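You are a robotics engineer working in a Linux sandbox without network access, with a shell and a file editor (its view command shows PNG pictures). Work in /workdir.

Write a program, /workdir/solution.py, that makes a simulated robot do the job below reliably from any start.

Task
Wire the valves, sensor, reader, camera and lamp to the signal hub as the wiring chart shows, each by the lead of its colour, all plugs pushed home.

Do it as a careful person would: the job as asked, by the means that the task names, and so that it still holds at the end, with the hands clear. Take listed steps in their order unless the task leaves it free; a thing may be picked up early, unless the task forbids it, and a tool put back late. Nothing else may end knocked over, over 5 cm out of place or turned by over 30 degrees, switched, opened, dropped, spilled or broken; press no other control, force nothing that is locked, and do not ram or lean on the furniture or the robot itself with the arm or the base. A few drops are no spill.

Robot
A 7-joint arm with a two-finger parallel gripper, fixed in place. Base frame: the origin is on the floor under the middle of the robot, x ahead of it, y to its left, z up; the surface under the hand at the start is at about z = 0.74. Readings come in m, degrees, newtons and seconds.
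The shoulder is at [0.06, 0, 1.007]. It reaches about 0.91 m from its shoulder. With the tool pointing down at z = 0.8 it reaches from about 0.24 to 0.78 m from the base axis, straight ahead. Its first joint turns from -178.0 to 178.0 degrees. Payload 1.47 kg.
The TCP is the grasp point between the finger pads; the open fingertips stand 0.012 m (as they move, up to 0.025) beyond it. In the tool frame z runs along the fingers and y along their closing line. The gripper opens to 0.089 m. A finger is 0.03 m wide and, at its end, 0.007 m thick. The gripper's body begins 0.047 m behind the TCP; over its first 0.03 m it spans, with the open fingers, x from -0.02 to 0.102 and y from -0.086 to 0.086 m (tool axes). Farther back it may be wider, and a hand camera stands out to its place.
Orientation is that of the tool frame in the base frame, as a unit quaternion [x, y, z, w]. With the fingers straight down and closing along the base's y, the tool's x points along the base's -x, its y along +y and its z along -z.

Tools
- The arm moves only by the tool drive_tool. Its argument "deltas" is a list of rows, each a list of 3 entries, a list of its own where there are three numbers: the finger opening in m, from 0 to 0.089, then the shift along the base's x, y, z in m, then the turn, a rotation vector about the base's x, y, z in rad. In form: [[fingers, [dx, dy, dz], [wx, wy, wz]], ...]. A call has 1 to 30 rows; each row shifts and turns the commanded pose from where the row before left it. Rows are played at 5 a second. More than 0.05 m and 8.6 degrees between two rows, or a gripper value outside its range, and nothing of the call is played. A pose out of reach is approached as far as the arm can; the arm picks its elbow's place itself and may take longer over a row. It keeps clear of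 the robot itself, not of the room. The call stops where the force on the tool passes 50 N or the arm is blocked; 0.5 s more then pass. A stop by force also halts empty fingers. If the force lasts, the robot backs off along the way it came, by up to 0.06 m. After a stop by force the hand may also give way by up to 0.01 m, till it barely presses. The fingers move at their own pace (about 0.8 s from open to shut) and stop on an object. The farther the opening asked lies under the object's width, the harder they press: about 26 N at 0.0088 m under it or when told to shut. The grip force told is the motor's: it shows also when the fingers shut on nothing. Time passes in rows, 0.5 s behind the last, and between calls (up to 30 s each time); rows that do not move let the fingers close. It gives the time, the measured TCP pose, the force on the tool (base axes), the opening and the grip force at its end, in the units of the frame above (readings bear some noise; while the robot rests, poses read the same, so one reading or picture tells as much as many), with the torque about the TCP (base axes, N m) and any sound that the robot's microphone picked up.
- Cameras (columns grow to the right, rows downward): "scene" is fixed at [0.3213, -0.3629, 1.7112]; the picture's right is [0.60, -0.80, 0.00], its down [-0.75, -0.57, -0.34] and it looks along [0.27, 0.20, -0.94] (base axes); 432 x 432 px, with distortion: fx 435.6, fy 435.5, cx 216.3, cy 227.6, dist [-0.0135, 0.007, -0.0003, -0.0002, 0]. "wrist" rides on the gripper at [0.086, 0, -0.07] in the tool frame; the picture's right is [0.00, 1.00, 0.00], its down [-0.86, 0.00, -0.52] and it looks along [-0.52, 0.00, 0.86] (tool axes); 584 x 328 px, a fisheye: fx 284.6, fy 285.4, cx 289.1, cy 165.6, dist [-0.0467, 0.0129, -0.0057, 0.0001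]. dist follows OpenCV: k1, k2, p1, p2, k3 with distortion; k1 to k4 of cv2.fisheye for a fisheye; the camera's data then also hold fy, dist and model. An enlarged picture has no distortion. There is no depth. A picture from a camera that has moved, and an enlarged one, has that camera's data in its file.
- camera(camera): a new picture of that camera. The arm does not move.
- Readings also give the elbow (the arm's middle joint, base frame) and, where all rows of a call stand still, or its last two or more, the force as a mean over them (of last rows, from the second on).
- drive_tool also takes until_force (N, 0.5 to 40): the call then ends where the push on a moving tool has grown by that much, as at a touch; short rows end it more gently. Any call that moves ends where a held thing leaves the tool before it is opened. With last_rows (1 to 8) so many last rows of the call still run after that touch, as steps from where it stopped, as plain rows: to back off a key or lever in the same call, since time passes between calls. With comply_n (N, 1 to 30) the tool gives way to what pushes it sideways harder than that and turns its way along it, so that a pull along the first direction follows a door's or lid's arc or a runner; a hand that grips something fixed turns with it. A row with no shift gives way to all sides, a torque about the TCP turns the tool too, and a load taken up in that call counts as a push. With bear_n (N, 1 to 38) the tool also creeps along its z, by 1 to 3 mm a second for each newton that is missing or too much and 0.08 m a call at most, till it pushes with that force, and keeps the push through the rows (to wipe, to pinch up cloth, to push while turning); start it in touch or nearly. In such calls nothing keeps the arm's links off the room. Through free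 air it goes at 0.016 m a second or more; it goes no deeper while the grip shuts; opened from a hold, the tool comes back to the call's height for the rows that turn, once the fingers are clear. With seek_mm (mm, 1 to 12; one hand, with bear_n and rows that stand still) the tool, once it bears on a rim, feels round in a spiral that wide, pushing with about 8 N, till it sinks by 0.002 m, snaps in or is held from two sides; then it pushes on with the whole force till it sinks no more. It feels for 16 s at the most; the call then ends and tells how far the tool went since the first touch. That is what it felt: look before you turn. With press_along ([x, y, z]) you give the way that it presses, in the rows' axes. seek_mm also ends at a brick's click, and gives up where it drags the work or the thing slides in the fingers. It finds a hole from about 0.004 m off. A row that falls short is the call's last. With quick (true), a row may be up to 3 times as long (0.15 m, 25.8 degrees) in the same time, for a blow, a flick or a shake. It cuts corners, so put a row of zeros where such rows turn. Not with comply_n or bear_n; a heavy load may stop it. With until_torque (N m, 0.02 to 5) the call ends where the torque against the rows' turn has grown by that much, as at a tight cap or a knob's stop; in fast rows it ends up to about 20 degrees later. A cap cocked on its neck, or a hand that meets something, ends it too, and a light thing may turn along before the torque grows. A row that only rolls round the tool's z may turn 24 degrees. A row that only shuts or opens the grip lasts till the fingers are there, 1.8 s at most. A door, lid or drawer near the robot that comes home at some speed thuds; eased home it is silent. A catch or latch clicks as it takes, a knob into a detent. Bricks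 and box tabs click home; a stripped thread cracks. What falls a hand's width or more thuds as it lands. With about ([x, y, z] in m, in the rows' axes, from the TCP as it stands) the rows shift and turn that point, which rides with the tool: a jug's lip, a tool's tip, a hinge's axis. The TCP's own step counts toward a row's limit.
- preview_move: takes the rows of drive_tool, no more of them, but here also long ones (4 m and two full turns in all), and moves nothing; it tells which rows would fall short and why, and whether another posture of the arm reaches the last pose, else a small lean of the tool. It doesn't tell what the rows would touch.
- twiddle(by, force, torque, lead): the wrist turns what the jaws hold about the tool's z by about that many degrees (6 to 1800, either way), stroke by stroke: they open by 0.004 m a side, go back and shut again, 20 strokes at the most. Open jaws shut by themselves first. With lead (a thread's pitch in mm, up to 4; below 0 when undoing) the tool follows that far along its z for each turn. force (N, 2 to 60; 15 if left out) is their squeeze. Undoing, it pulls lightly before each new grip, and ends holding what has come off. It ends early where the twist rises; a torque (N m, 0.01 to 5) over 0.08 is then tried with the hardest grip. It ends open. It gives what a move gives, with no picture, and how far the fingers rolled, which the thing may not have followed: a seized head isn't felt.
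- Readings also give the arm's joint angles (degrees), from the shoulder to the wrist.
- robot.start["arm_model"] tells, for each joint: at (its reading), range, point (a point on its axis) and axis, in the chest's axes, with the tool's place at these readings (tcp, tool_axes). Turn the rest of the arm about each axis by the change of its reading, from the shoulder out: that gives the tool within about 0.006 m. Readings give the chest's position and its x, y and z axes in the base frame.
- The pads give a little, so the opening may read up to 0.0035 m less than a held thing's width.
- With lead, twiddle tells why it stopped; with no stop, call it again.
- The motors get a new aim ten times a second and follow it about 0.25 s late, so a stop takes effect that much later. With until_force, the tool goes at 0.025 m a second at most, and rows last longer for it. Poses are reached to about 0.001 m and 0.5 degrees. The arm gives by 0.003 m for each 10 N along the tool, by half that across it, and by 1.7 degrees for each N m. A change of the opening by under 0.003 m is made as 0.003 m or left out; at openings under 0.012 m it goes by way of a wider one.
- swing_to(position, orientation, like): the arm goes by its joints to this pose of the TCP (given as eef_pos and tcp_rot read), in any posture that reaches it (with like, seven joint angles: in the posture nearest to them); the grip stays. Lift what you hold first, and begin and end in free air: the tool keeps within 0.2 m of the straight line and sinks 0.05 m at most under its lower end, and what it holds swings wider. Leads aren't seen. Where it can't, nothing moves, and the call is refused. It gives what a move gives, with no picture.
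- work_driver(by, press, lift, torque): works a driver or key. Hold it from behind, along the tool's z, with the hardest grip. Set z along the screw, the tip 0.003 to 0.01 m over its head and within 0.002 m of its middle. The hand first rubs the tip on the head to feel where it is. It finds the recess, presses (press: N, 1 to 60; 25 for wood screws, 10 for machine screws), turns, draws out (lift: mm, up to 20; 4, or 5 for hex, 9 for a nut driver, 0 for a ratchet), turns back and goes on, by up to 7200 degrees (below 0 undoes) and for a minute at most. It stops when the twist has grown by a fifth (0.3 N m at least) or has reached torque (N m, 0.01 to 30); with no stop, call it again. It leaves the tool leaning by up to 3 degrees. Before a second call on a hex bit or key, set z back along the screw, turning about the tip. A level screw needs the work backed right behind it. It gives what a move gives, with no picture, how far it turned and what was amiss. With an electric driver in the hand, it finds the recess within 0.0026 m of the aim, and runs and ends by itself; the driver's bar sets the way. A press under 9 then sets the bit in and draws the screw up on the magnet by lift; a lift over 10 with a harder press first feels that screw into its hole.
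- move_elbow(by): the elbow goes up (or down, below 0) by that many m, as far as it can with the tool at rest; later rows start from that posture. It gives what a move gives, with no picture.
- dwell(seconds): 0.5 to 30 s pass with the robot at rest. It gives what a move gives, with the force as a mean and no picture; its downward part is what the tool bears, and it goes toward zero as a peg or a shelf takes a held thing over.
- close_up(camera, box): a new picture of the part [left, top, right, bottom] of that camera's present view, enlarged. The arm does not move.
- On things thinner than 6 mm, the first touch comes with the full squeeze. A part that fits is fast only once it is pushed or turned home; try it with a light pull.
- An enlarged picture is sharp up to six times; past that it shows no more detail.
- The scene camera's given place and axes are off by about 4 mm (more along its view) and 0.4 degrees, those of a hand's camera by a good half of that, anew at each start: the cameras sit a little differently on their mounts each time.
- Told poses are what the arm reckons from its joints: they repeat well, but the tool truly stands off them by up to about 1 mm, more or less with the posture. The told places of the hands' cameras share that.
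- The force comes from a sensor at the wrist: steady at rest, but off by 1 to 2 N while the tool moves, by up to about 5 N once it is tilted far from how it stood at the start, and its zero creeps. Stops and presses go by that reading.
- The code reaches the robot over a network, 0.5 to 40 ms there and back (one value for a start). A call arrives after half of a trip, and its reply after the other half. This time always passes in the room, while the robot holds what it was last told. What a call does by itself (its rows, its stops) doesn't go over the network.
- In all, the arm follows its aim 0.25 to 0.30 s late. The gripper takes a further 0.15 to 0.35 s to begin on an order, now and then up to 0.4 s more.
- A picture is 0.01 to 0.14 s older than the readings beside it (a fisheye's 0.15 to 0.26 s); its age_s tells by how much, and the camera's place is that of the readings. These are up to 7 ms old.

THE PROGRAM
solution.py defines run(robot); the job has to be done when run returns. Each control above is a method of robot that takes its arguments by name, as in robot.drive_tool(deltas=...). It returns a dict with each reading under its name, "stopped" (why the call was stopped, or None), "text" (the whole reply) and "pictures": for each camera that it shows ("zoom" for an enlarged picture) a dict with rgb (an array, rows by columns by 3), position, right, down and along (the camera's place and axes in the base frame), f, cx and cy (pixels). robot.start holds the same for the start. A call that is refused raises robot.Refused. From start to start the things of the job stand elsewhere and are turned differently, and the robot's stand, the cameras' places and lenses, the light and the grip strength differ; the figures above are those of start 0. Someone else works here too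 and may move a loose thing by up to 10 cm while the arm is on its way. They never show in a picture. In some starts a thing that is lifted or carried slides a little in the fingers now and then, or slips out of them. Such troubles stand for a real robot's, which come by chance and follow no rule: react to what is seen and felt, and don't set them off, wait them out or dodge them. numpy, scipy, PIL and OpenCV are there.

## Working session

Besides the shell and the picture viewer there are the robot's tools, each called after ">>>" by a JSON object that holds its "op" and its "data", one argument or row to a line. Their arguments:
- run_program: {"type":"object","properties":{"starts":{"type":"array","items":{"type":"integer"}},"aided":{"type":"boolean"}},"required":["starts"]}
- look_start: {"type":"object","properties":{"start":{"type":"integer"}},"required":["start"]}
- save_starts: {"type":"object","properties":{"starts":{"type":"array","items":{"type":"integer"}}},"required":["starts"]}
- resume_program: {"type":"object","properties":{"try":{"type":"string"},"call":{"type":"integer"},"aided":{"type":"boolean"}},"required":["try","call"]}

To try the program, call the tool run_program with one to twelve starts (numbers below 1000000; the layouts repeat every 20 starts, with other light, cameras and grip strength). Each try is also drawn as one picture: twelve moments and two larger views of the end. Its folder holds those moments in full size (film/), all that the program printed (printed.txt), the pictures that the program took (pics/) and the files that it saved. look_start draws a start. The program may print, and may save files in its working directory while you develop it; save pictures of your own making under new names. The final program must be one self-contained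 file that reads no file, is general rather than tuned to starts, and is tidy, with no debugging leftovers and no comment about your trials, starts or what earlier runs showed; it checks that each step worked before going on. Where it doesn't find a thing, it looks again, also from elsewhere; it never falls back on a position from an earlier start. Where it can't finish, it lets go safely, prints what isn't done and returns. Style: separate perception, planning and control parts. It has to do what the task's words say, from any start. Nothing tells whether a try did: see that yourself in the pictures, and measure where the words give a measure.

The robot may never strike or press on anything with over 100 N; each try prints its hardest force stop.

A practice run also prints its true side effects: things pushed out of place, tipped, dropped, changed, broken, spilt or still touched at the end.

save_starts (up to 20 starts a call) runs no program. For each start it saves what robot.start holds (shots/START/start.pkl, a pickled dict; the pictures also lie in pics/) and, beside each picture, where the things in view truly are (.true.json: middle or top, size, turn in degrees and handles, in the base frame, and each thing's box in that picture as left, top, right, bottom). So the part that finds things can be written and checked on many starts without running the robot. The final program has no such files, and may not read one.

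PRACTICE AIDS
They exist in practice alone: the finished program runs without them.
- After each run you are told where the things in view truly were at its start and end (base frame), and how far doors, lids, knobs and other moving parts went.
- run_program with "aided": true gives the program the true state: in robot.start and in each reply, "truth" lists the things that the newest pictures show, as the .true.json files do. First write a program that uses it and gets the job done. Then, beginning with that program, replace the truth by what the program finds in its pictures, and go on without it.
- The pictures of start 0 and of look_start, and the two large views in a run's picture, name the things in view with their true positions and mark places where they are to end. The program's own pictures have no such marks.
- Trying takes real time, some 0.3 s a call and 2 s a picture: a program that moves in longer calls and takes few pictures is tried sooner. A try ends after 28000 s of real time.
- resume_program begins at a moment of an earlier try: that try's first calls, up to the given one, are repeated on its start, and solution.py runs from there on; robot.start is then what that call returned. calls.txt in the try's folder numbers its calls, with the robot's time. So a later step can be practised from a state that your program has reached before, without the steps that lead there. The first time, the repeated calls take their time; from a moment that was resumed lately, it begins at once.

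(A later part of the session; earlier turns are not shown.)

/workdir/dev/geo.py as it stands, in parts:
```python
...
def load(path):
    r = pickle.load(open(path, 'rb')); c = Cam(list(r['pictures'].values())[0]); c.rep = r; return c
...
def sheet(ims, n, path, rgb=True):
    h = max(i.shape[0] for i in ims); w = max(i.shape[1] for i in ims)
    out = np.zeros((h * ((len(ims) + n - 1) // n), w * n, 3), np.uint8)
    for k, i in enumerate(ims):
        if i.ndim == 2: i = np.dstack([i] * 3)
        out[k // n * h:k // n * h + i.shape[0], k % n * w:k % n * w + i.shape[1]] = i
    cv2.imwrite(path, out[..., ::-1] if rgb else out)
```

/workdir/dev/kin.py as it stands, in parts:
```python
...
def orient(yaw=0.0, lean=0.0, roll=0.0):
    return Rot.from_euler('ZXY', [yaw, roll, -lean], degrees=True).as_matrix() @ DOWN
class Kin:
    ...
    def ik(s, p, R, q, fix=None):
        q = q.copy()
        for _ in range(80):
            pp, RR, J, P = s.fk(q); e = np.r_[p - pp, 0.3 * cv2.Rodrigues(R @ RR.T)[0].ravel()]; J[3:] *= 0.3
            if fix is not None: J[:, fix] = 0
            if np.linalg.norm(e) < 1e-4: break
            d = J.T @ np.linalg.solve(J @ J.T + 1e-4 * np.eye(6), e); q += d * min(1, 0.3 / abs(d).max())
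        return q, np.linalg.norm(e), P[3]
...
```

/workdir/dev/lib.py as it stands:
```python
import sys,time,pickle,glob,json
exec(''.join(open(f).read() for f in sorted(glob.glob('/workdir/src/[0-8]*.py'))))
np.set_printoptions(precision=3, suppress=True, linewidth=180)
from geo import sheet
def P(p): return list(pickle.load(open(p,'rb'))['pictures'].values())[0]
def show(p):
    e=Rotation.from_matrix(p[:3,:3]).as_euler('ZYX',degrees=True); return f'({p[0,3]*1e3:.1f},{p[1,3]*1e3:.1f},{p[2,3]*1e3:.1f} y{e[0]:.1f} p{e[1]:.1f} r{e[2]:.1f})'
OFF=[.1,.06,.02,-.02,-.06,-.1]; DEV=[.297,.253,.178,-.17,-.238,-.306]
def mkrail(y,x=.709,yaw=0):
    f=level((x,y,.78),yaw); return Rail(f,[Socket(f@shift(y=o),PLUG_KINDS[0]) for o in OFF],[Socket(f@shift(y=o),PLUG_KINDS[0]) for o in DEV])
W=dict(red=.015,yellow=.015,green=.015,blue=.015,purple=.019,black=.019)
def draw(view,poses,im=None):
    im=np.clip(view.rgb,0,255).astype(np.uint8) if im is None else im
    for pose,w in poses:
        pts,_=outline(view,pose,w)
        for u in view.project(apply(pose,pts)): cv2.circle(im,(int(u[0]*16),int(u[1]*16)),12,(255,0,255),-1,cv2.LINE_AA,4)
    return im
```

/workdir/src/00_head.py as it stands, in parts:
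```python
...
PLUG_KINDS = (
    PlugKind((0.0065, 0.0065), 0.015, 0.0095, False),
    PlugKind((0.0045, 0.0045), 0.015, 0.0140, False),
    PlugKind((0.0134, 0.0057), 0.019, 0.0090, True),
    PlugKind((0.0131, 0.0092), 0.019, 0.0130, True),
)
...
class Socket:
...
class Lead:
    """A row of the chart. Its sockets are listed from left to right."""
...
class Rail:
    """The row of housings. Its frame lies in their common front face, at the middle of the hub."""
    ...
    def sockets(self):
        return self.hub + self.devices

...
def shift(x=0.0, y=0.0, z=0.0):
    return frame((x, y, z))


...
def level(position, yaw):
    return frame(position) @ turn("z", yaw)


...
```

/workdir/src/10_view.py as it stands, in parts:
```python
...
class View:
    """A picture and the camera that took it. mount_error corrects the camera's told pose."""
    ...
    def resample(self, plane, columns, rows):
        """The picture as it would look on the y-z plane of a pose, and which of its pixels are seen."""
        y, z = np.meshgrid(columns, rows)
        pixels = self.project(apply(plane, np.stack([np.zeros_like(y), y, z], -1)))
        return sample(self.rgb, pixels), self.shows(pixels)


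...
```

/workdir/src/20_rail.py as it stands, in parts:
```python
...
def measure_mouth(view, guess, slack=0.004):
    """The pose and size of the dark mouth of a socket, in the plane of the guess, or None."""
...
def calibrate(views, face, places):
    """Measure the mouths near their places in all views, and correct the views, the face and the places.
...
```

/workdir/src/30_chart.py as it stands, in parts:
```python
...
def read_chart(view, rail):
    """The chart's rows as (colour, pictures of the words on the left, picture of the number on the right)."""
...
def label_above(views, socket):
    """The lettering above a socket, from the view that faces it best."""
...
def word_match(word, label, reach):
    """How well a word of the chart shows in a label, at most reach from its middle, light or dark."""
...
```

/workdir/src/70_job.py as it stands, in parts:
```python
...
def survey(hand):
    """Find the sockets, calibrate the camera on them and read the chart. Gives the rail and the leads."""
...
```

>>> {"op": "run_program", "data": {
  "starts": [0,4,9]
}}

```text
start 0: the program ran to its end; ended at 29 s after 21 calls; force stops 0; side effects: none; picture: runs/009_start0/film.png
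truly, at the start (base frame, m): red lead middle [0.487, 0.058, 0.743]; red plug middle [0.596, 0.048, 0.747], turned -107.0 degrees; red plug middle [0.602, 0.024, 0.747], turned -101.0 degrees; blue lead middle [0.542, 0.125, 0.743]; blue plug middle [0.653, 0.168, 0.747], turned -82.0 degrees; blue plug middle [0.66, 0.116, 0.747], turned -82.0 degrees; yellow lead middle [0.527, -0.035, 0.743]; yellow plug middle [0.646, -0.015, 0.747], turned -93.0 degrees; yellow plug middle [0.643, -0.067, 0.747], turned -93.0 degrees; black lead middle [0.498, -0.149, 0.743]; black plug middle [0.61, -0.108, 0.747], turned -82.0 degrees; black plug middle [0.616, -0.159, 0.747], turned -82.0 degrees; green lead middle [0.54, -0.42, 0.743]; green plug middle [0.645, -0.365, 0.747], turned -75.0 degrees; green plug middle [0.658, -0.415, 0.747], turned -75.0 degrees; purple lead middle [0.472, -0.25, 0.743]
truly, at the end (base frame, m): red lead middle [0.487, 0.058, 0.743]; red plug middle [0.596, 0.048, 0.747], turned -107.0 degrees; red plug middle [0.602, 0.024, 0.747], turned -101.0 degrees; blue lead middle [0.542, 0.125, 0.743]; blue plug middle [0.653, 0.168, 0.747], turned -82.0 degrees; blue plug middle [0.66, 0.116, 0.747], turned -82.0 degrees; yellow lead middle [0.527, -0.035, 0.743]; yellow plug middle [0.646, -0.015, 0.747], turned -93.0 degrees; yellow plug middle [0.643, -0.067, 0.747], turned -93.0 degrees; black lead middle [0.498, -0.149, 0.743]; black plug middle [0.61, -0.108, 0.747], turned -82.0 degrees; black plug middle [0.616, -0.159, 0.747], turned -82.0 degrees; green lead middle [0.54, -0.42, 0.743]; green plug middle [0.645, -0.365, 0.747], turned -75.0 degrees; green plug middle [0.658, -0.415, 0.747], turned -75.0 degrees; purple lead middle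 [0.472, -0.25, 0.743]
ox': [129, 0, 449, 320]} 2.0s
    #16 drive_tool 9 {} 1.9s t=18.0 (440.1,0.4,1030.0 y0.3 p-20.4 r0.3) F[0.2 0.3 0. ] o88.7 j[  70  -62  -48  140  -55   76 -137] 
    #17 swing_to 0 {'position': [0.44, 0.0, 1.03], 'like': [-95, -65, 95, 120, 80, 55, 130]} 4.8s t=23.9 (440.0,-0.2,1030.1 y-0.2 p-20.0 r0.0) F[ 0.1  0.  -0.1] o88.7 j[-89 -81  48 138  68  98 127] 
    #18 drive_tool 12 {} 2.6s t=26.8 (607.9,-324.3,899.8 y-1.3 p-32.9 r-0.5) F[ 0.58 -0.18 -0.24] o88.7 j[-153  -67   92  107  101   76   97] 
    #19 close_up 0 {'box': [130, 0, 450, 320]} 1.8s
    #20 drive_tool 8 {} 1.7s t=29.0 (627.7,-155.5,921.3 y33.1 p-28.3 r0.4) F[ 0.21  0.22 -0.46] o88.7 j[-139  -61   88  107   90   88   80] 
    #21 close_up 0 {'box': [129, 0, 445, 316]} 2.4s
  calibrate[[pic7, pic9, pic11, pic13, pic15, pic19 ..7], (716.9,-96.6,780.0 y-1.7 p0.0 r0.0), [ 0.1   0.06  0.02 -0.02 -0.06 -0.1 ]] = [[-0.    -0.003 -0.003  0.002  0.004 -0.   ], (709.1,-96.4,780.4 y-0.1 p0.0 r0.0), [ 0.102  0.062  0.022 -0.018 -0.058 -0.098], [PlugKind, PlugKind, PlugKind, PlugKind, PlugKind, PlugKind]] cpu1.9
  calibrate[[pic7, pic9, pic11, pic13, pic15, pic19 ..7], (709.1,-94.6,780.4 y-0.1 p0.0 r0.0), [0.0999, 0.0599, 0.0199, -0.0200, -0.0599, -0.0998 ..12]] = [[ 0.    -0.003 -0.003  0.002  0.003 -0.   ], (709.3,-94.6,780.6 y-0.1 p0.0 r0.0), [ 0.1    0.06   0.02  -0.02  -0.06  -0.1   -0.169  0.297  0.253  0.178 -0.237 -0.304], [PlugKind, PlugKind, PlugKind, PlugKind, PlugKind, PlugKind ..12]] cpu2.5
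  read_chart[pic5, Rail] = [[red, [<(23, 82)>, <(23, 112)>], <(26, 20)>], [blue, [<(22, 94)>, <(22, 105)>], <(27, 20)>], [yellow, [<(32, 174)>], <(28, 21)>], [black, [<(33, 179)>], <(28, 22)>], [green, [<(33, 122)>], <(30, 21)>], [purple, [<(34, 186)>], <(30, 21)>]] cpu0.2
Traceback (most recent call last):
  File "solution.py", line 1283, in run
    try: _run(_Robot(robot))
         ~~~~^^^^^^^^^^^^^^^
  File "solution.py", line 1288, in _run
    rail, leads = survey(hand)
                  ~~~~~~^^^^^^
  File "solution.py", line 1276, in survey
    r = _survey(hand); rail, leads = r
  File "solution.py", line 1015, in survey
    return rail, match_chart(rows, rail, views)
                 ~~~~~~~~~~~^^^^^^^^^^^^^^^^^^^
  File "solution.py", line 1263, in g
    try: r = f(*a, **k)
             ~^^^^^^^^^
  File "solution.py", line 496, in match_chart
    raise Trouble(f"the chart's {colour} row matches no pair of sockets")
<run_path>.Trouble: the chart's red row matches no pair of sockets
END 59 s real

start 4: the program ran to its end; ended at 46 s after 25 calls; force stops 0; side effects: none; picture: runs/009_start4/film.png
truly, at the start (base frame, m): red lead middle [0.527, -0.026, 0.744]; red plug middle [0.634, 0.025, 0.747], turned -74.0 degrees; red plug middle [0.643, -0.018, 0.747], turned -76.0 degrees; blue lead middle [0.475, 0.089, 0.743]; blue plug middle [0.584, 0.136, 0.747], turned -79.0 degrees; blue plug middle [0.594, 0.085, 0.747], turned -79.0 degrees; yellow lead middle [0.521, -0.087, 0.744]; yellow plug middle [0.637, -0.069, 0.747], turned -93.0 degrees; yellow plug middle [0.64, -0.117, 0.747], turned -92.0 degrees; black lead middle [0.513, -0.22, 0.743]; black plug middle [0.615, -0.159, 0.747], turned -72.0 degrees; black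 plug middle [0.631, -0.208, 0.747], turned -72.0 degrees; green lead middle [0.513, -0.414, 0.743]; green plug middle [0.624, -0.372, 0.747], turned -82.0 degrees; green plug middle [0.631, -0.424, 0.747], turned -82.0 degrees; purple lead middle [0.505, -0.322, 0.743]
truly, at the end (base frame, m): red lead middle [0.527, -0.026, 0.744]; red plug middle [0.634, 0.025, 0.747], turned -74.0 degrees; red plug middle [0.643, -0.018, 0.747], turned -76.0 degrees; blue lead middle [0.475, 0.089, 0.743]; blue plug middle [0.584, 0.136, 0.747], turned -79.0 degrees; blue plug middle [0.594, 0.085, 0.747], turned -79.0 degrees; yellow lead middle [0.521, -0.087, 0.744]; yellow plug middle [0.637, -0.069, 0.747], turned -93.0 degrees; yellow plug middle [0.64, -0.117, 0.747], turned -92.0 degrees; black lead middle [0.513, -0.22, 0.743]; black plug middle [0.615, -0.159, 0.747], turned -72.0 degrees; black plug middle [0.631, -0.208, 0.747], turned -72.0 degrees; green lead middle [0.513, -0.414, 0.743]; green plug middle [0.624, -0.372, 0.747], turned -82.0 degrees; green plug middle [0.631, -0.424, 0.747], turned -82.0 degrees; purple lead middle [0.505, -0.322, 0.743]
ub 6', np.float64(-0.1)), ("the purple lead's device", np.float64(-0.2378))], 3)]
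    #22 preview_move 1 {} 7.5s every row is in reach
every row is in reach
    #23 preview_move 1 {} 0.8s would fall short: row 1 (row 1: joint 1 at its end (1 is at the shoulder); short by 0.171 m and 23.0 degrees; no clear posture reaches the last pose from here)
would fall short: row 1 (row 1: joint 1 at its end (1 is at the shoulder); short by 0.171 m and 23.0 degrees; no clear posture reaches the last pose from here)
    #24 preview_move 1 {} 0.5s would fall short: row 1 (row 1: joint 7 at its end (1 is at the shoulder); short by 0.105 m and 14.0 degrees; another posture of the arm reaches the last pose)
would fall short: row 1 (row 1: joint 7 at its end (1 is at the shoulder); short by 0.105 m and 14.0 degrees; another posture of the arm reaches the last pose)
> scan_table [] [69s]
> look_down [[ 0.599 -0.385  0.78 ]] [69s]
    #25 drive_tool 13 {} 2.1s t=46.0 (598.5,-368.2,924.4 y-27.5 p-2.4 r1.4) F[ 0.3  0.1 -0.1] o29.6 j[-175  -68   94   68   71   93  144] out of reach, approached as far as the arm can: row 11 (row 11: joint 1 at its end (1 is at the shoulder); short by 0.016 m and 6.0 degrees)
Traceback (most recent call last):
  File "solution.py", line 1283, in run
    try: _run(_Robot(robot))
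         ~~~~^^^^^^^^^^^^^^^
  File "solution.py", line 1292, in _run
    w = Wiring(hand, rail, leads); w.scan_table(); choose_lead(leads, rail)
                                   ~~~~~~~~~~~~^^
  File "solution.py", line 1263, in g
    try: r = f(*a, **k)
             ~^^^^^^^^^
  File "solution.py", line 1039, in scan_table
    table_map = self.look_down(apply(self.rail.pose, (-0.11, across, 0.0)))
  File "solution.py", line 1263, in g
    try: r = f(*a, **k)
             ~^^^^^^^^^
  File "solution.py", line 1033, in look_down
    self.travel(self.hand.viewpoint(point, 0.27, least_lean(point), bearing(point), rise=12.0), rest=2)
    ~~~~~~~~~~~^^^^^^^^^^^^^^^^^^^^^^^^^^^^^^^^^^^^^^^^^^^^^^^^^^^^^^^^^^^^^^^^^^^^^^^^^^^^^^^^^^^^^^^^
  File "solution.py", line 1027, in travel
    self.hand.move(tool, rest=rest)
    ~~~~~~~~~~~~~~^^^^^^^^^^^^^^^^^
  File "solution.py", line 910, in move
    if not self.drive(self.steps(waypoints, stride, 7.0) + [STILL] * rest):
           ~~~~~~~~~~^^^^^^^^^^^^^^^^^^^^^^^^^^^^^^^^^^^^^^^^^^^^^^^^^^^^^
  File "solution.py", line 895, in drive
    raise Trouble("a pose is out of reach")
<run_path>.Trouble: a pose is out of reach
END 71 s real

start 9: the program ran to its end; ended at 34 s after 21 calls; force stops 0; side effects: none; picture: runs/009_start9/film.png
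truly, at the start (base frame, m): red lead middle [0.481, 0.079, 0.744]; red plug middle [0.598, 0.053, 0.747], turned -111.0 degrees; red plug middle [0.58, 0.024, 0.747], turned -109.0 degrees; blue lead middle [0.484, 0.121, 0.744]; blue plug middle [0.578, 0.181, 0.747], turned -77.0 degrees; blue plug middle [0.609, 0.129, 0.747], turned -76.0 degrees; yellow lead middle [0.484, -0.035, 0.743]; yellow plug middle [0.605, -0.023, 0.747], turned -97.0 degrees; yellow plug middle [0.598, -0.075, 0.747], turned -97.0 degrees; black lead middle [0.509, -0.173, 0.743]; black plug middle [0.615, -0.12, 0.747], turned -75.0 degrees; black plug middle [0.628, -0.17, 0.747], turned -77.0 degrees; green lead middle [0.522, -0.428, 0.743]; green plug middle [0.621, -0.363, 0.747], turned -69.0 degrees; green plug middle [0.639, -0.411, 0.747], turned -69.0 degrees; purple lead middle [0.485, -0.239, 0.744]
truly, at the end (base frame, m): red lead middle [0.481, 0.079, 0.744]; red plug middle [0.598, 0.053, 0.747], turned -111.0 degrees; red plug middle [0.58, 0.024, 0.747], turned -109.0 degrees; blue lead middle [0.484, 0.121, 0.744]; blue plug middle [0.578, 0.181, 0.747], turned -77.0 degrees; blue plug middle [0.609, 0.129, 0.747], turned -76.0 degrees; yellow lead middle [0.484, -0.035, 0.743]; yellow plug middle [0.605, -0.023, 0.747], turned -97.0 degrees; yellow plug middle [0.598, -0.075, 0.747], turned -97.0 degrees; black lead middle [0.509, -0.173, 0.743]; black plug middle [0.615, -0.12, 0.747], turned -75.0 degrees; black plug middle [0.628, -0.17, 0.747], turned -77.0 degrees; green lead middle [0.522, -0.428, 0.743]; green plug middle [0.621, -0.363, 0.747], turned -69.0 degrees; green plug middle [0.639, -0.411, 0.747], turned -69.0 degrees; purple lead middle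 [0.485, -0.239, 0.744]
13 close_up 0 {'box': [130, 0, 446, 316]} 2.4s
    #14 drive_tool 7 {} 1.4s t=20.1 (614.9,141.4,899.6 y-2.3 p-33.0 r-0.0) F[-0.51  1.11 -1.38] o88.8 j[ 123  -40 -100  123  -85   45 -104] 
    #15 close_up 0 {'box': [129, 0, 449, 320]} 1.7s
    #16 drive_tool 8 {} 1.8s t=22.5 (439.8,-0.5,1030.3 y0.2 p-20.1 r-0.0) F[-0.2  0.5 -0.9] o88.8 j[  71  -63  -48  140  -55   77 -137] 
    #17 swing_to 0 {'position': [0.44, 0.0, 1.03], 'like': [-95, -65, 95, 120, 80, 55, 130]} 4.1s t=28.3 (440.1,-0.6,1030.2 y0.0 p-20.1 r-0.1) F[-0.3  0.5 -0.7] o88.8 j[-89 -81  48 138  68  97 127] 
    #18 drive_tool 12 {} 2.7s t=31.3 (598.9,-317.6,898.9 y-2.0 p-32.9 r0.2) F[-0.18  0.3  -1.21] o88.8 j[-151  -66   91  109  101   76   97] 
    #19 close_up 0 {'box': [126, 0, 446, 320]} 1.8s
    #20 drive_tool 8 {} 1.7s t=33.5 (618.9,-151.8,920.2 y32.9 p-27.9 r-0.0) F[-0.09  0.58 -0.39] o88.8 j[-137  -61   87  109   90   88   80] 
    #21 close_up 0 {'box': [131, 0, 447, 316]} 2.8s
  calibrate[[pic7, pic9, pic11, pic13, pic15, pic19 ..7], (709.6,-93.2,780.0 y-2.0 p0.0 r0.0), [ 0.1   0.06  0.02 -0.02 -0.06 -0.1 ]] = [[-0.002 -0.    -0.003  0.001  0.     0.001], (710.6,-93.2,779.1 y0.0 p0.0 r0.0), [ 0.098  0.058  0.018 -0.022 -0.062 -0.102], [PlugKind, PlugKind, PlugKind, PlugKind, PlugKind, PlugKind]] cpu2.0
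  calibrate[[pic7, pic9, pic11, pic13, pic15, pic19 ..7], (710.6,-95.2,779.1 y0.0 p0.0 r0.0), [0.1001, 0.0601, 0.0200, -0.0201, -0.0601, -0.1001 ..13]] = [[-0.002 -0.    -0.003  0.001 -0.     0.001], (710.6,-95.2,779.1 y0.0 p0.0 r0.0), [ 0.1    0.06   0.02  -0.02  -0.06  -0.1   -0.17   0.324  0.297  0.253  0.178 -0.238 -0.307], [PlugKind, PlugKind, PlugKind, PlugKind, PlugKind, PlugKind ..13]] cpu2.4
  read_chart[pic5, Rail] = [[red, [<(23, 80)>, <(23, 109)>], <(26, 20)>], [blue, [<(22, 92)>, <(22, 103)>], <(27, 20)>], [yellow, [<(31, 169)>], <(28, 20)>], [black, [<(32, 173)>], <(28, 22)>], [green, [<(33, 119)>], <(29, 21)>], [purple, [<(33, 179)>], <(29, 22)>]] cpu0.2
Traceback (most recent call last):
  File "solution.py", line 1283, in run
    try: _run(_Robot(robot))
         ~~~~^^^^^^^^^^^^^^^
  File "solution.py", line 1288, in _run
    rail, leads = survey(hand)
                  ~~~~~~^^^^^^
  File "solution.py", line 1276, in survey
    r = _survey(hand); rail, leads = r
  File "solution.py", line 1014, in survey
    raise Trouble("the chart's rows and the devices' sockets do not tally")
<run_path>.Trouble: the chart's rows and the devices' sockets do not tally
END 53 s real
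```

```bash
cd /workdir/dev; python -c "
import pickle
st=pickle.load(open('../shots/0/start.pkl','rb')); m=st['arm_model']
for k,v in m.items(): print(k,v)
print(st['text'])
for s in range(20):
    st=pickle.load(open(f'../shots/{s}/start.pkl','rb')); print(s,st['joint angles'],st['eef_pos'], st['chest position'])
"; head -20 ../runs/009_start0/printed.txt | cut -c1-220; python -c "
from lib import *
import cv2
D='../runs/009_start0/'
sheet([cv2.imread(D+f'p{n:04d}.png') for n in (5,15,19)]+[cv2.imread('../runs/009_start9/'+f'p{n:04d}.png') for n in (5,15,19)],3,'a.png',False)"
```

```text
at [81.56, -40.3, -66.29, 118.76, -36.75, 81.99, -152.68]
range [[-175.0, 175.0], [-116.0, 118.0], [-175.0, 175.0], [-3.0, 181.0], [-175.0, 175.0], [-95.0, 178.0], [-175.0, 175.0]]
point [[0.06, 0.0, 0.0], [0.06, 0.0, 0.0], [0.0322, -0.1874, 0.2235], [0.0821, -0.1786, 0.2371], [0.4122, -0.0595, 0.251], [0.4122, -0.0595, 0.251], [0.4797, -0.0245, 0.1541]]
axis [[0.0, 0.0, 1.0], [-0.9892, 0.1467, 0.0], [-0.0949, -0.6397, 0.7627], [-0.2954, 0.7498, 0.5921], [0.879, 0.4561, -0.139], [-0.4606, 0.8876, -0.0005], [0.0006, -0.0003, -1.0]]
slides [False, False, False, False, False, False, False]
tcp [0.4798, -0.0246, 0.0043]
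tool_axes [[-1.0, -0.0019, -0.0006], [-0.0019, 1.0, -0.0003], [0.0006, -0.0003, -1.0]]
time_s: 0.0
eef_pos: [0.4798, -0.0244, 1.0114]
tcp_rot: [-0.001, 1.0, 0.0, 0.0]
force: [0.0, 0.0, 0.0]
moment: [0.0, 0.0, 0.0]
opening: 0.0887
grip_force: 0.0
joint angles: [81.6, -40.3, -66.3, 118.8, -36.8, 82.0, -152.7]
elbow: [0.0821, -0.1789, 1.244]
chest position: [-0.0001, 0.0001, 1.007]
chest axes: [[1.0, 0.0004, 0.0], [-0.0004, 1.0, 0.0], [0.0, 0.0, 1.0]]
0 [81.6, -40.3, -66.3, 118.8, -36.8, 82.0, -152.7] [0.4798, -0.0244, 1.0114] [-0.0001, 0.0001, 1.007]
1 [88.6, -38.8, -55.8, 120.8, -31.4, 84.5, -137.0] [0.4364, 0.0976, 1.0399] [-0.0, -0.0002, 1.007]
2 [76.5, -51.5, -56.6, 125.7, -40.7, 89.0, -146.2] [0.4303, -0.0237, 1.0194] [0.0001, 0.0002, 1.0071]
3 [68.3, -35.4, -33.3, 124.2, -18.6, 86.7, -138.8] [0.3711, 0.1246, 1.0781] [0.0001, 0.0002, 1.007]
4 [35.6, -3.0, 0.2, 96.2, 0.0, 86.8, -144.2] [0.4324, 0.2692, 1.1139] [0.0, -0.0, 1.0069]
5 [70.6, -36.7, -35.9, 116.3, -20.6, 94.5, -141.3] [0.3802, 0.0935, 1.1202] [-0.0001, -0.0, 1.0071]
6 [63.0, -33.2, -25.3, 123.9, -13.6, 86.9, -137.9] [0.3501, 0.1518, 1.0875] [0.0001, 0.0001, 1.0071]
7 [77.2, -45.9, -54.6, 119.2, -35.9, 91.4, -148.2] [0.4381, -0.0128, 1.0568] [0.0002, 0.0, 1.0071]
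8 [40.4, -12.4, -3.0, 109.1, -0.6, 83.3, -142.5] [0.3902, 0.2487, 1.0945] [0.0001, -0.0, 1.007]
9 [-50.9, -27.5, 0.4, 120.7, 0.2, 86.8, 129.5] [0.2731, -0.2567, 1.1026] [-0.0001, 0.0, 1.007]
10 [-36.4, 1.5, -3.3, 104.8, 0.1, 73.8, 140.2] [0.4344, -0.3102, 1.0303] [0.0, 0.0001, 1.0069]
11 [86.6, -41.5, -62.0, 122.1, -36.2, 82.4, -142.6] [0.4595, 0.0437, 1.0116] [-0.0001, 0.0, 1.0069]
12 [68.1, -51.5, -45.9, 124.2, -34.4, 95.8, -148.6] [0.3909, -0.0288, 1.0692] [-0.0002, -0.0, 1.007]
13 [-34.4, 1.1, -2.8, 105.4, 0.1, 73.4, 142.7] [0.4468, -0.293, 1.0294] [-0.0001, -0.0002, 1.0068]
14 [-42.9, -14.2, 17.6, 123.5, 4.5, 70.1, 152.7] [0.4336, -0.1619, 1.0124] [0.0001, 0.0, 1.0067]
15 [-57.5, -30.3, -1.2, 134.6, -0.6, 75.7, 121.6] [0.2271, -0.2782, 1.0302] [0.0, -0.0, 1.0071]
16 [-59.0, -9.1, -1.2, 107.7, -0.2, 81.4, 119.9] [0.2738, -0.3749, 1.0833] [0.0, 0.0, 1.0071]
17 [-48.3, -12.2, 0.2, 113.2, 0.1, 79.0, 131.9] [0.3385, -0.3098, 1.0684] [0.0, 0.0001, 1.0071]
18 [77.0, -46.6, -60.6, 119.7, -39.3, 88.2, -152.4] [0.4555, -0.048, 1.0297] [0.0001, 0.0, 1.0071]
19 [96.4, -29.5, -73.8, 108.8, -28.6, 81.4, -150.4] [0.5126, 0.0526, 1.0384] [-0.0001, 0.0, 1.007]
    #1 swing_to 0 {'position': [0.44, 0.0, 1.03], 'like': [95, -65, -95, 120, -80, 55, -130]} 0.8s t=1.2 (440.0,-0.1,1030.3 y0.1 p-20.0 r-0.1) F[0.4 0.3 0.1] o88.7 j[  64  -56  -46  140  -49   71 -141] 
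    #2 drive_tool 5 {} 1.1s t=2.8 (525.1,-40.1,941.9 y-0.1 p-24.8 r0.2) F[-0.2  0.4 -0.1] o88.7 j[  73  -48  -72  139  -65   49 -141] 
    #3 camera 0 {} 1.8s
  find_hub[pic3] = (716.9,-96.6,780.0 y-1.7 p0.0 r0.0) cpu0.8
    #4 drive_tool 7 {} 2.0s t=5.5 (535.2,-92.3,1097.5 y-1.4 p-45.1 r-0.3) F[0.01 0.61 0.02] o88.7 j[  59  -57  -55  136  -68   48 -144] 
    #5 close_up 0 {'box': [172, 18, 406, 252]} 2.9s
    #6 drive_tool 7 {} 1.5s t=7.5 (527.3,-90.7,903.0 y-1.7 p-44.2 r-0.0) F[ 0.04  0.6  -0.64] o88.7 j[  66  -54  -86  146 -109   30 -119] 
    #7 close_up 0 {'box': [155, 2, 421, 268]} 2.0s
    #8 drive_tool 6 {} 1.3s t=9.4 (651.1,-95.6,890.9 y-2.0 p-27.5 r0.1) F[ 0.33  0.32 -0.27] o88.7 j[ 100  -55  -99  115  -78   46 -141] 
    #9 close_up 0 {'box': [129, 0, 449, 320]} 2.0s
    #10 drive_tool 6 {} 1.3s t=11.2 (664.5,-95.1,979.1 y-2.0 p-3.6 r0.1) F[-0.32 -0.36  0.09] o88.7 j[ 123  -53  -99   79  -53   86 -159] 
    #11 close_up 0 {'box': [146, 0, 430, 284]} 2.5s
    #12 drive_tool 8 {} 1.6s t=13.4 (627.3,-37.9,920.6 y-33.6 p-27.6 r-0.2) F[-0.17  0.51  0.03] o88.7 j[ 110  -37  -99  118  -72   55 -100] 
    #13 close_up 0 {'box': [133, 0, 447, 314]} 1.9s
    #14 drive_tool 7 {} 1.5s t=15.4 (621.5,136.1,899.7 y-1.9 p-33.0 r-0.2) F[ 0.13  0.84 -0.24] o88.7 j[ 123  -41 -100  122  -86   45 -105] 
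    #15 close_up 0 {'box': [129, 0, 449, 320]} 2.0s
    #16 drive_tool 9 {} 1.9s t=18.0 (440.1,0.4,1030.0 y0.3 p-20.4 r0.3) F[0.2 0.3 0. ] o88.7 j[  70  -62  -48  140  -55   76 -137] 
    #17 swing_to 0 {'position': [0.44, 0.0, 1.03], 'like': [-95, -65, 95, 120, 80, 55, 130]} 4.8s t=23.9 (440.0,-0.2,1030.1 y-0.2 p-20.0 r0.0) F[ 0.1  0.  -0.1] o88.7 j[-89 -81  48 138  68  98 127] 
    #18 drive_tool 12 {} 2.6s t=26.8 (607.9,-324.3,899.8 y-1.3 p-32.9 r-0.5) F[ 0.58 -0.18 -0.24] o88.7 j[-153  -67   92  107  101   76   97] 
    #19 close_up 0 {'box': [130, 0, 450, 320]} 1.8s
```

View /workdir/dev/a.png

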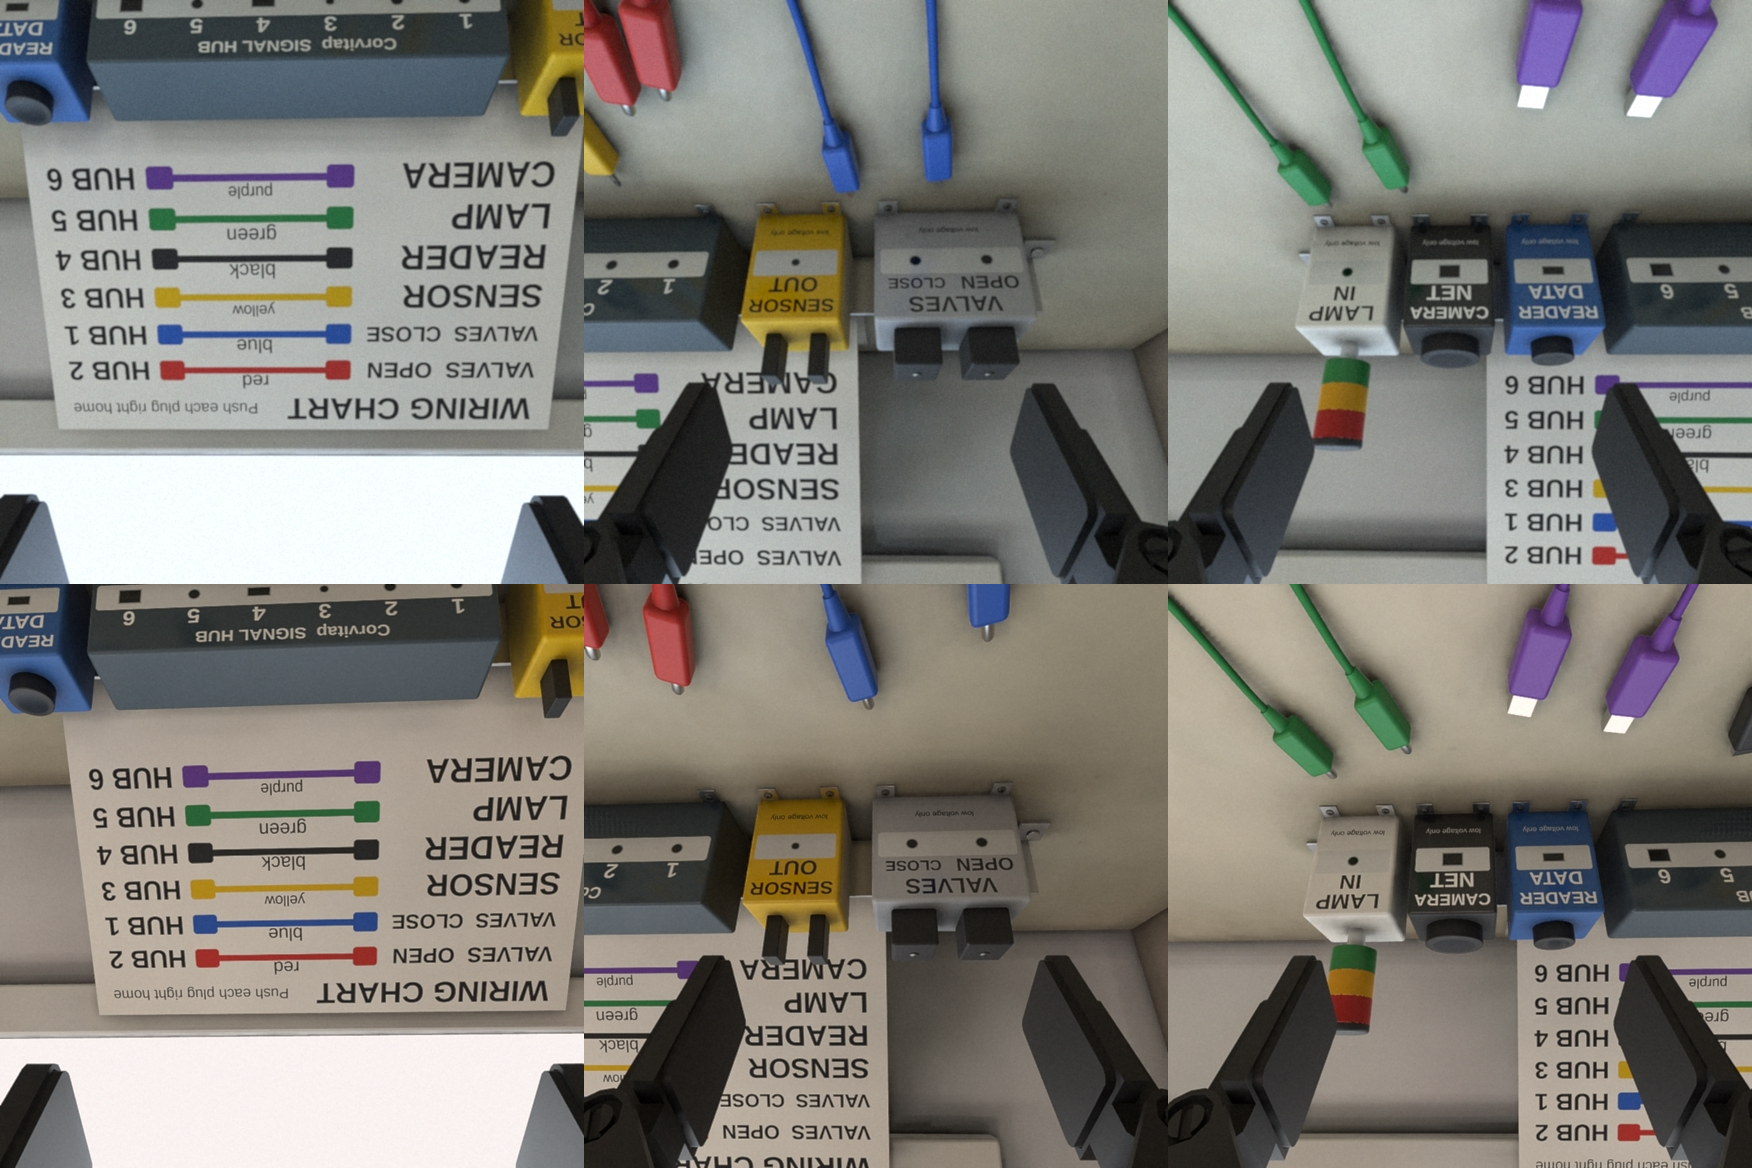

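```bash
cd /workdir/dev; cat > t5.py <<'EOF'
from kin import *
K = Kin(pickle.load(open('../shots/0/start.pkl', 'rb')))
np.set_printoptions(precision=0)
for lean in (10,20):
  for x, y, yaw in [(.68, -.47, 0), (.68, -.30, 0), (.68, -.1, 0), (.68, .36, 0), (.64, .0, 35), (.55, -.4, 35), (.6, .15, -30)]:
    out = []
    for q0 in ([-85, 65, 85, 120, -80, 55, -130], [85, 65, -85, 120, 80, 55, 130], [-85, 65, 85, 120, 100, -55, 50], [0,30,0,120,170,-40,0]):
        q, e, el = K.ik(np.array([x, y, .785]), orient(yaw, lean), np.radians(q0), fix=1)
        out.append(str(np.degrees(q)).ljust(44) if e < 1e-3 else '--'.ljust(44))
    print(lean, (x, y, yaw), ' | '.join(out))
EOF
python t5.py
cat >> lib.py <<'EOF'
def PV(d,n,m=np.zeros(6),b=np.ones(3)):
    p=pickle.load(open(f'{d}/p{n:04d}.pkl','rb')); p['rgb']=cv2.imread(f'{d}/p{n:04d}.png')[...,::-1]; return View(p,m,b)
def load_survey(d):
    s=pickle.load(open(d+'/survey.pkl','rb')); rail=Rail(s['face'],[Socket(p,PLUG_KINDS[k],f'hub {i+1}') for i,(p,k) in enumerate(s['hub'])],[Socket(p,PLUG_KINDS[k]) for p,k in s['dev']])
    leads={c:Lead(c,[rail.sockets[i] for i in ii]) for c,ii in s['leads']}
    return rail,leads,(lambda n: PV(d,n,s['mount'],s['balance'])),s
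EOF
cat > t6.py <<'EOF'
from lib import *
d='../runs/009_start0'; views=[PV(d,n) for n in (7,9,11,13,15,19,21)]
face=level((.7093,-.0946,.7806),0); off=OFF+DEV
m,face,pl,kinds=calibrate(views,face,off); print(m*1e3,[PLUG_KINDS.index(k) for k in kinds])
S=[Socket(face@shift(y=p),k) for p,k in zip(pl,kinds)]; rail=Rail(face,S[:6],S[6:])
rows=read_chart(PV(d,5,m),rail); labels={s:label_above(views,s) for s in S}
for c,words,num in rows: print(c,np.array([[word_match(w,labels[s],.026) for s in rail.devices] for w in words]).round(2).tolist(),np.array([word_match(num,labels[s],.005) for s in rail.hub]))
sheet([np.uint8(np.clip(l,0,255)) for l in labels.values()]+[cv2.resize(np.uint8(255*w),None,fx=1.4,fy=1.4) for r in rows for w in r[1]+[r[2]]],4,'a.png')
EOF
python t6.py
```

```text
10 (0.68, -0.47, 0) --                                           | --                                           | --                                           | --                                          
10 (0.68, -0.3, 0) [ -62.   65.   56.   75.  -54.   57. -182.]  | [  7.  65. -56.  74.  63.  63. 124.]         | --                                           | --                                          
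10 (0.68, -0.1, 0) [ -59.   65.   68.   94.  -70.   59. -153.]  | [ 40.  65. -68.  94.  73.  62. 132.]         | --                                           | --                                          
10 (0.68, 0.36, 0) [   8.   65.   45.   62.  -52.   62. -126.]  | [ 56.  65. -44.  63.  41.  57. 194.]         | --                                           | --                                          
10 (0.64, 0.0, 35) [ -60.   65.   72.  105.  -69.   58. -178.]  | [ 55.  65. -74. 104.  79.  68. 100.]         | [-21.  65.  46.  59. 139. -62. -16.]         | --                                          
10 (0.55, -0.4, 35) [ -85.   65.   64.   85.  -52.   62. -230.]  | [ -0.  65. -65.  84.  71.  74.  69.]         | --                                           | --                                          
10 (0.6, 0.15, -30) [-42.  65.  76. 108. -80.  70. -87.]         | [ 79.  65. -74. 109.  68.  58. 188.]         | [ -5.  65.  54.  70. 118. -68.  83.]         | --                                          
20 (0.68, -0.47, 0) --                                           | --                                           | --                                           | --                                          
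20 (0.68, -0.3, 0) [ -70.   65.   59.   86.  -60.   44. -178.]  | [ 13.  65. -61.  84.  80.  57. 112.]         | --                                           | --                                          
20 (0.68, -0.1, 0) [ -66.   65.   68.  103.  -81.   48. -145.]  | [ 45.  65. -70. 103.  86.  54. 122.]         | [-32.  65.  52.  64. 125. -52.  19.]         | --                                          
20 (0.68, 0.36, 0) [  -0.   65.   54.   74.  -73.   57. -112.]  | [ 66.  65. -52.  76.  49.  44. 190.]         | --                                           | --                                          
20 (0.64, 0.0, 35) [ -66.   65.   71.  112.  -73.   45. -177.]  | [ 58.  65. -75. 111.  92.  67.  90.]         | [-37.  65.  64.  79. 123. -52.  -5.]         | --                                          
20 (0.55, -0.4, 35) [ -89.   65.   62.   88.  -43.   54. -238.]  | [ -3.  65. -65.  85.  80.  79.  62.]         | --                                           | --                                          
20 (0.6, 0.15, -30) [-42.  65.  77. 113. -92.  72. -78.]         | [ 85.  65. -72. 114.  69.  45. 190.]         | [ -9.  65.  62.  84.  99. -70. 100.]         | --                                          
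[ 0.0607 -2.5915 -2.7497  2.1852  3.3191 -0.429 ] [0, 0, 1, 2, 0, 3, 1, 0, 1, 2, 3, 1]
red [[0.949999988079071, 0.49000000953674316, 0.5699999928474426, 0.4000000059604645, 0.5, 0.36000001430511475], [0.9399999976158142, 0.9399999976158142, 0.4099999964237213, 0.25, 0.4000000059604645, 0.4000000059604645]] [0.6084 0.9299 0.685  0.5184 0.6535 0.5683]
blue [[0.5299999713897705, 0.9300000071525574, 0.6000000238418579, 0.36000001430511475, 0.5199999809265137, 0.3700000047683716], [0.9700000286102295, 0.9599999785423279, 0.4099999964237213, 0.25, 0.38999998569488525, 0.4000000059604645]] [0.9478 0.6165 0.7658 0.7775 0.663  0.6271]
yellow [[0.44999998807907104, 0.4399999976158142, 0.8899999856948853, 0.2199999988079071, 0.3799999952316284, 0.25999999046325684]] [0.7138 0.6838 0.9311 0.6102 0.7142 0.6289]
black [[0.3700000047683716, 0.4099999964237213, 0.4399999976158142, 0.3100000023841858, 0.44999998807907104, 0.36000001430511475]] [0.6898 0.6545 0.7308 0.9529 0.6525 0.6667]
green [[0.41999998688697815, 0.44999998807907104, 0.41999998688697815, 0.46000000834465027, 0.7099999785423279, 0.949999988079071]] [0.4375 0.4466 0.5961 0.4399 0.9175 0.8064]
purple [[0.3700000047683716, 0.38999998569488525, 0.38999998569488525, 0.2199999988079071, 0.8600000143051147, 0.5099999904632568]] [0.4967 0.5132 0.5974 0.5477 0.8248 0.9168]
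```

View /workdir/dev/a.png

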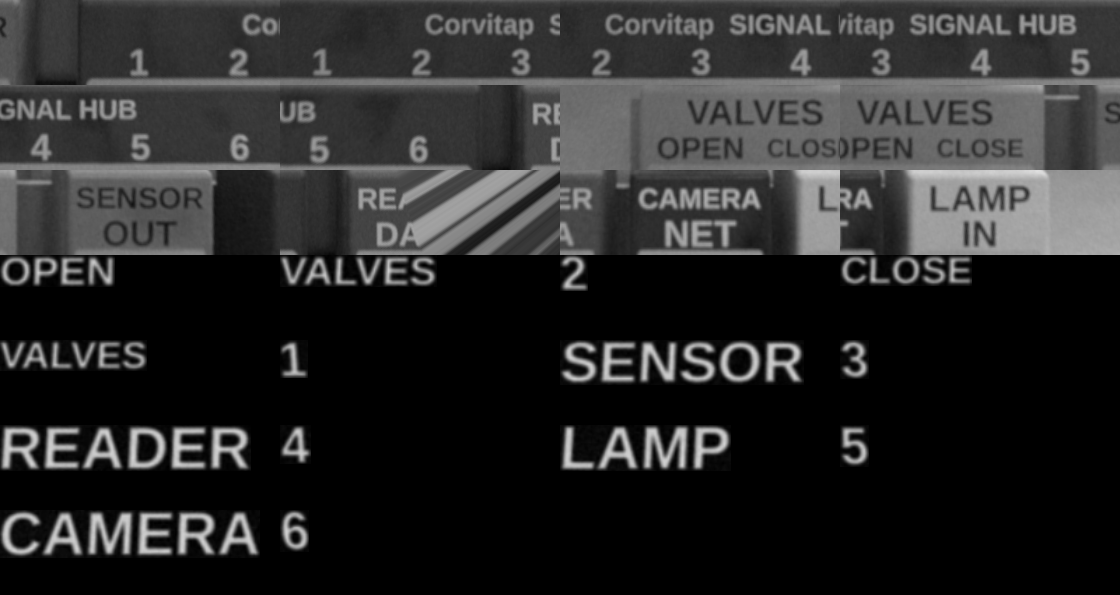

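```bash
cd /workdir/dev; cat > t7.py <<'EOF'
from lib import *
ims=[]
for d,nn,face in (('../runs/009_start0',(7,9,11,13,15,19,21),level((.7093,-.0946,.7806),0)),('../runs/009_start9',(7,9,11,13,15,19,21),level((.7106,-.0952,.7791),0))):
    views=[PV(d,n) for n in nn]
    m,face,pl,kinds=calibrate(views,face,OFF+DEV)
    for v in views:
        for p in pl:
            rgb,seen=v.resample(face@shift(y=p),np.arange(.01,-.01,-.00015),np.arange(.0075,-.0075,-.00015)); im=np.uint8(np.clip(rgb*seen[...,None],0,255))
            r=measure_mouth(v,face@shift(y=p),.003)
            if r: cv2.putText(im,'%.1f %.1f'%tuple(r[1]*1e3),(2,12),0,.4,(255,0,0))
            ims.append(im)
sheet(ims,12,'a.png')
EOF
python t7.py; cat > t8.py <<'EOF'
from kin import *
K = Kin(pickle.load(open('../shots/0/start.pkl', 'rb')))
for z in (.77,.805,.86,.93):
  for yaw in (0,35):
    o=[]
    for lean in (0,5,10,15,20,25,30):
        q=np.radians([85, 65, -85, 120, 80, 55, 130])
        for r in np.arange(.6,1,.002):
            q,e,el=K.ik(np.array([r,0,z]),orient(yaw,lean),q)
            if e>1e-3 or q[3]<np.radians(32): break
        o.append(round(r,3))
    print(z,yaw,np.array(o))
EOF
python t8.py
```

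```text
0.77 0 [0.782 0.802 0.822 0.842 0.86  0.876 0.89 ]
0.77 35 [0.782 0.798 0.816 0.83  0.846 0.858 0.87 ]
0.805 0 [0.78  0.802 0.822 0.842 0.86  0.878 0.894]
0.805 35 [0.78  0.798 0.814 0.83  0.846 0.86  0.872]
0.86 0 [0.774 0.796 0.818 0.838 0.858 0.876 0.894]
0.86 35 [0.774 0.792 0.81  0.826 0.842 0.858 0.872]
0.93 0 [0.758 0.782 0.804 0.826 0.848 0.868 0.886]
0.93 35 [0.76  0.778 0.796 0.814 0.832 0.848 0.864]
```

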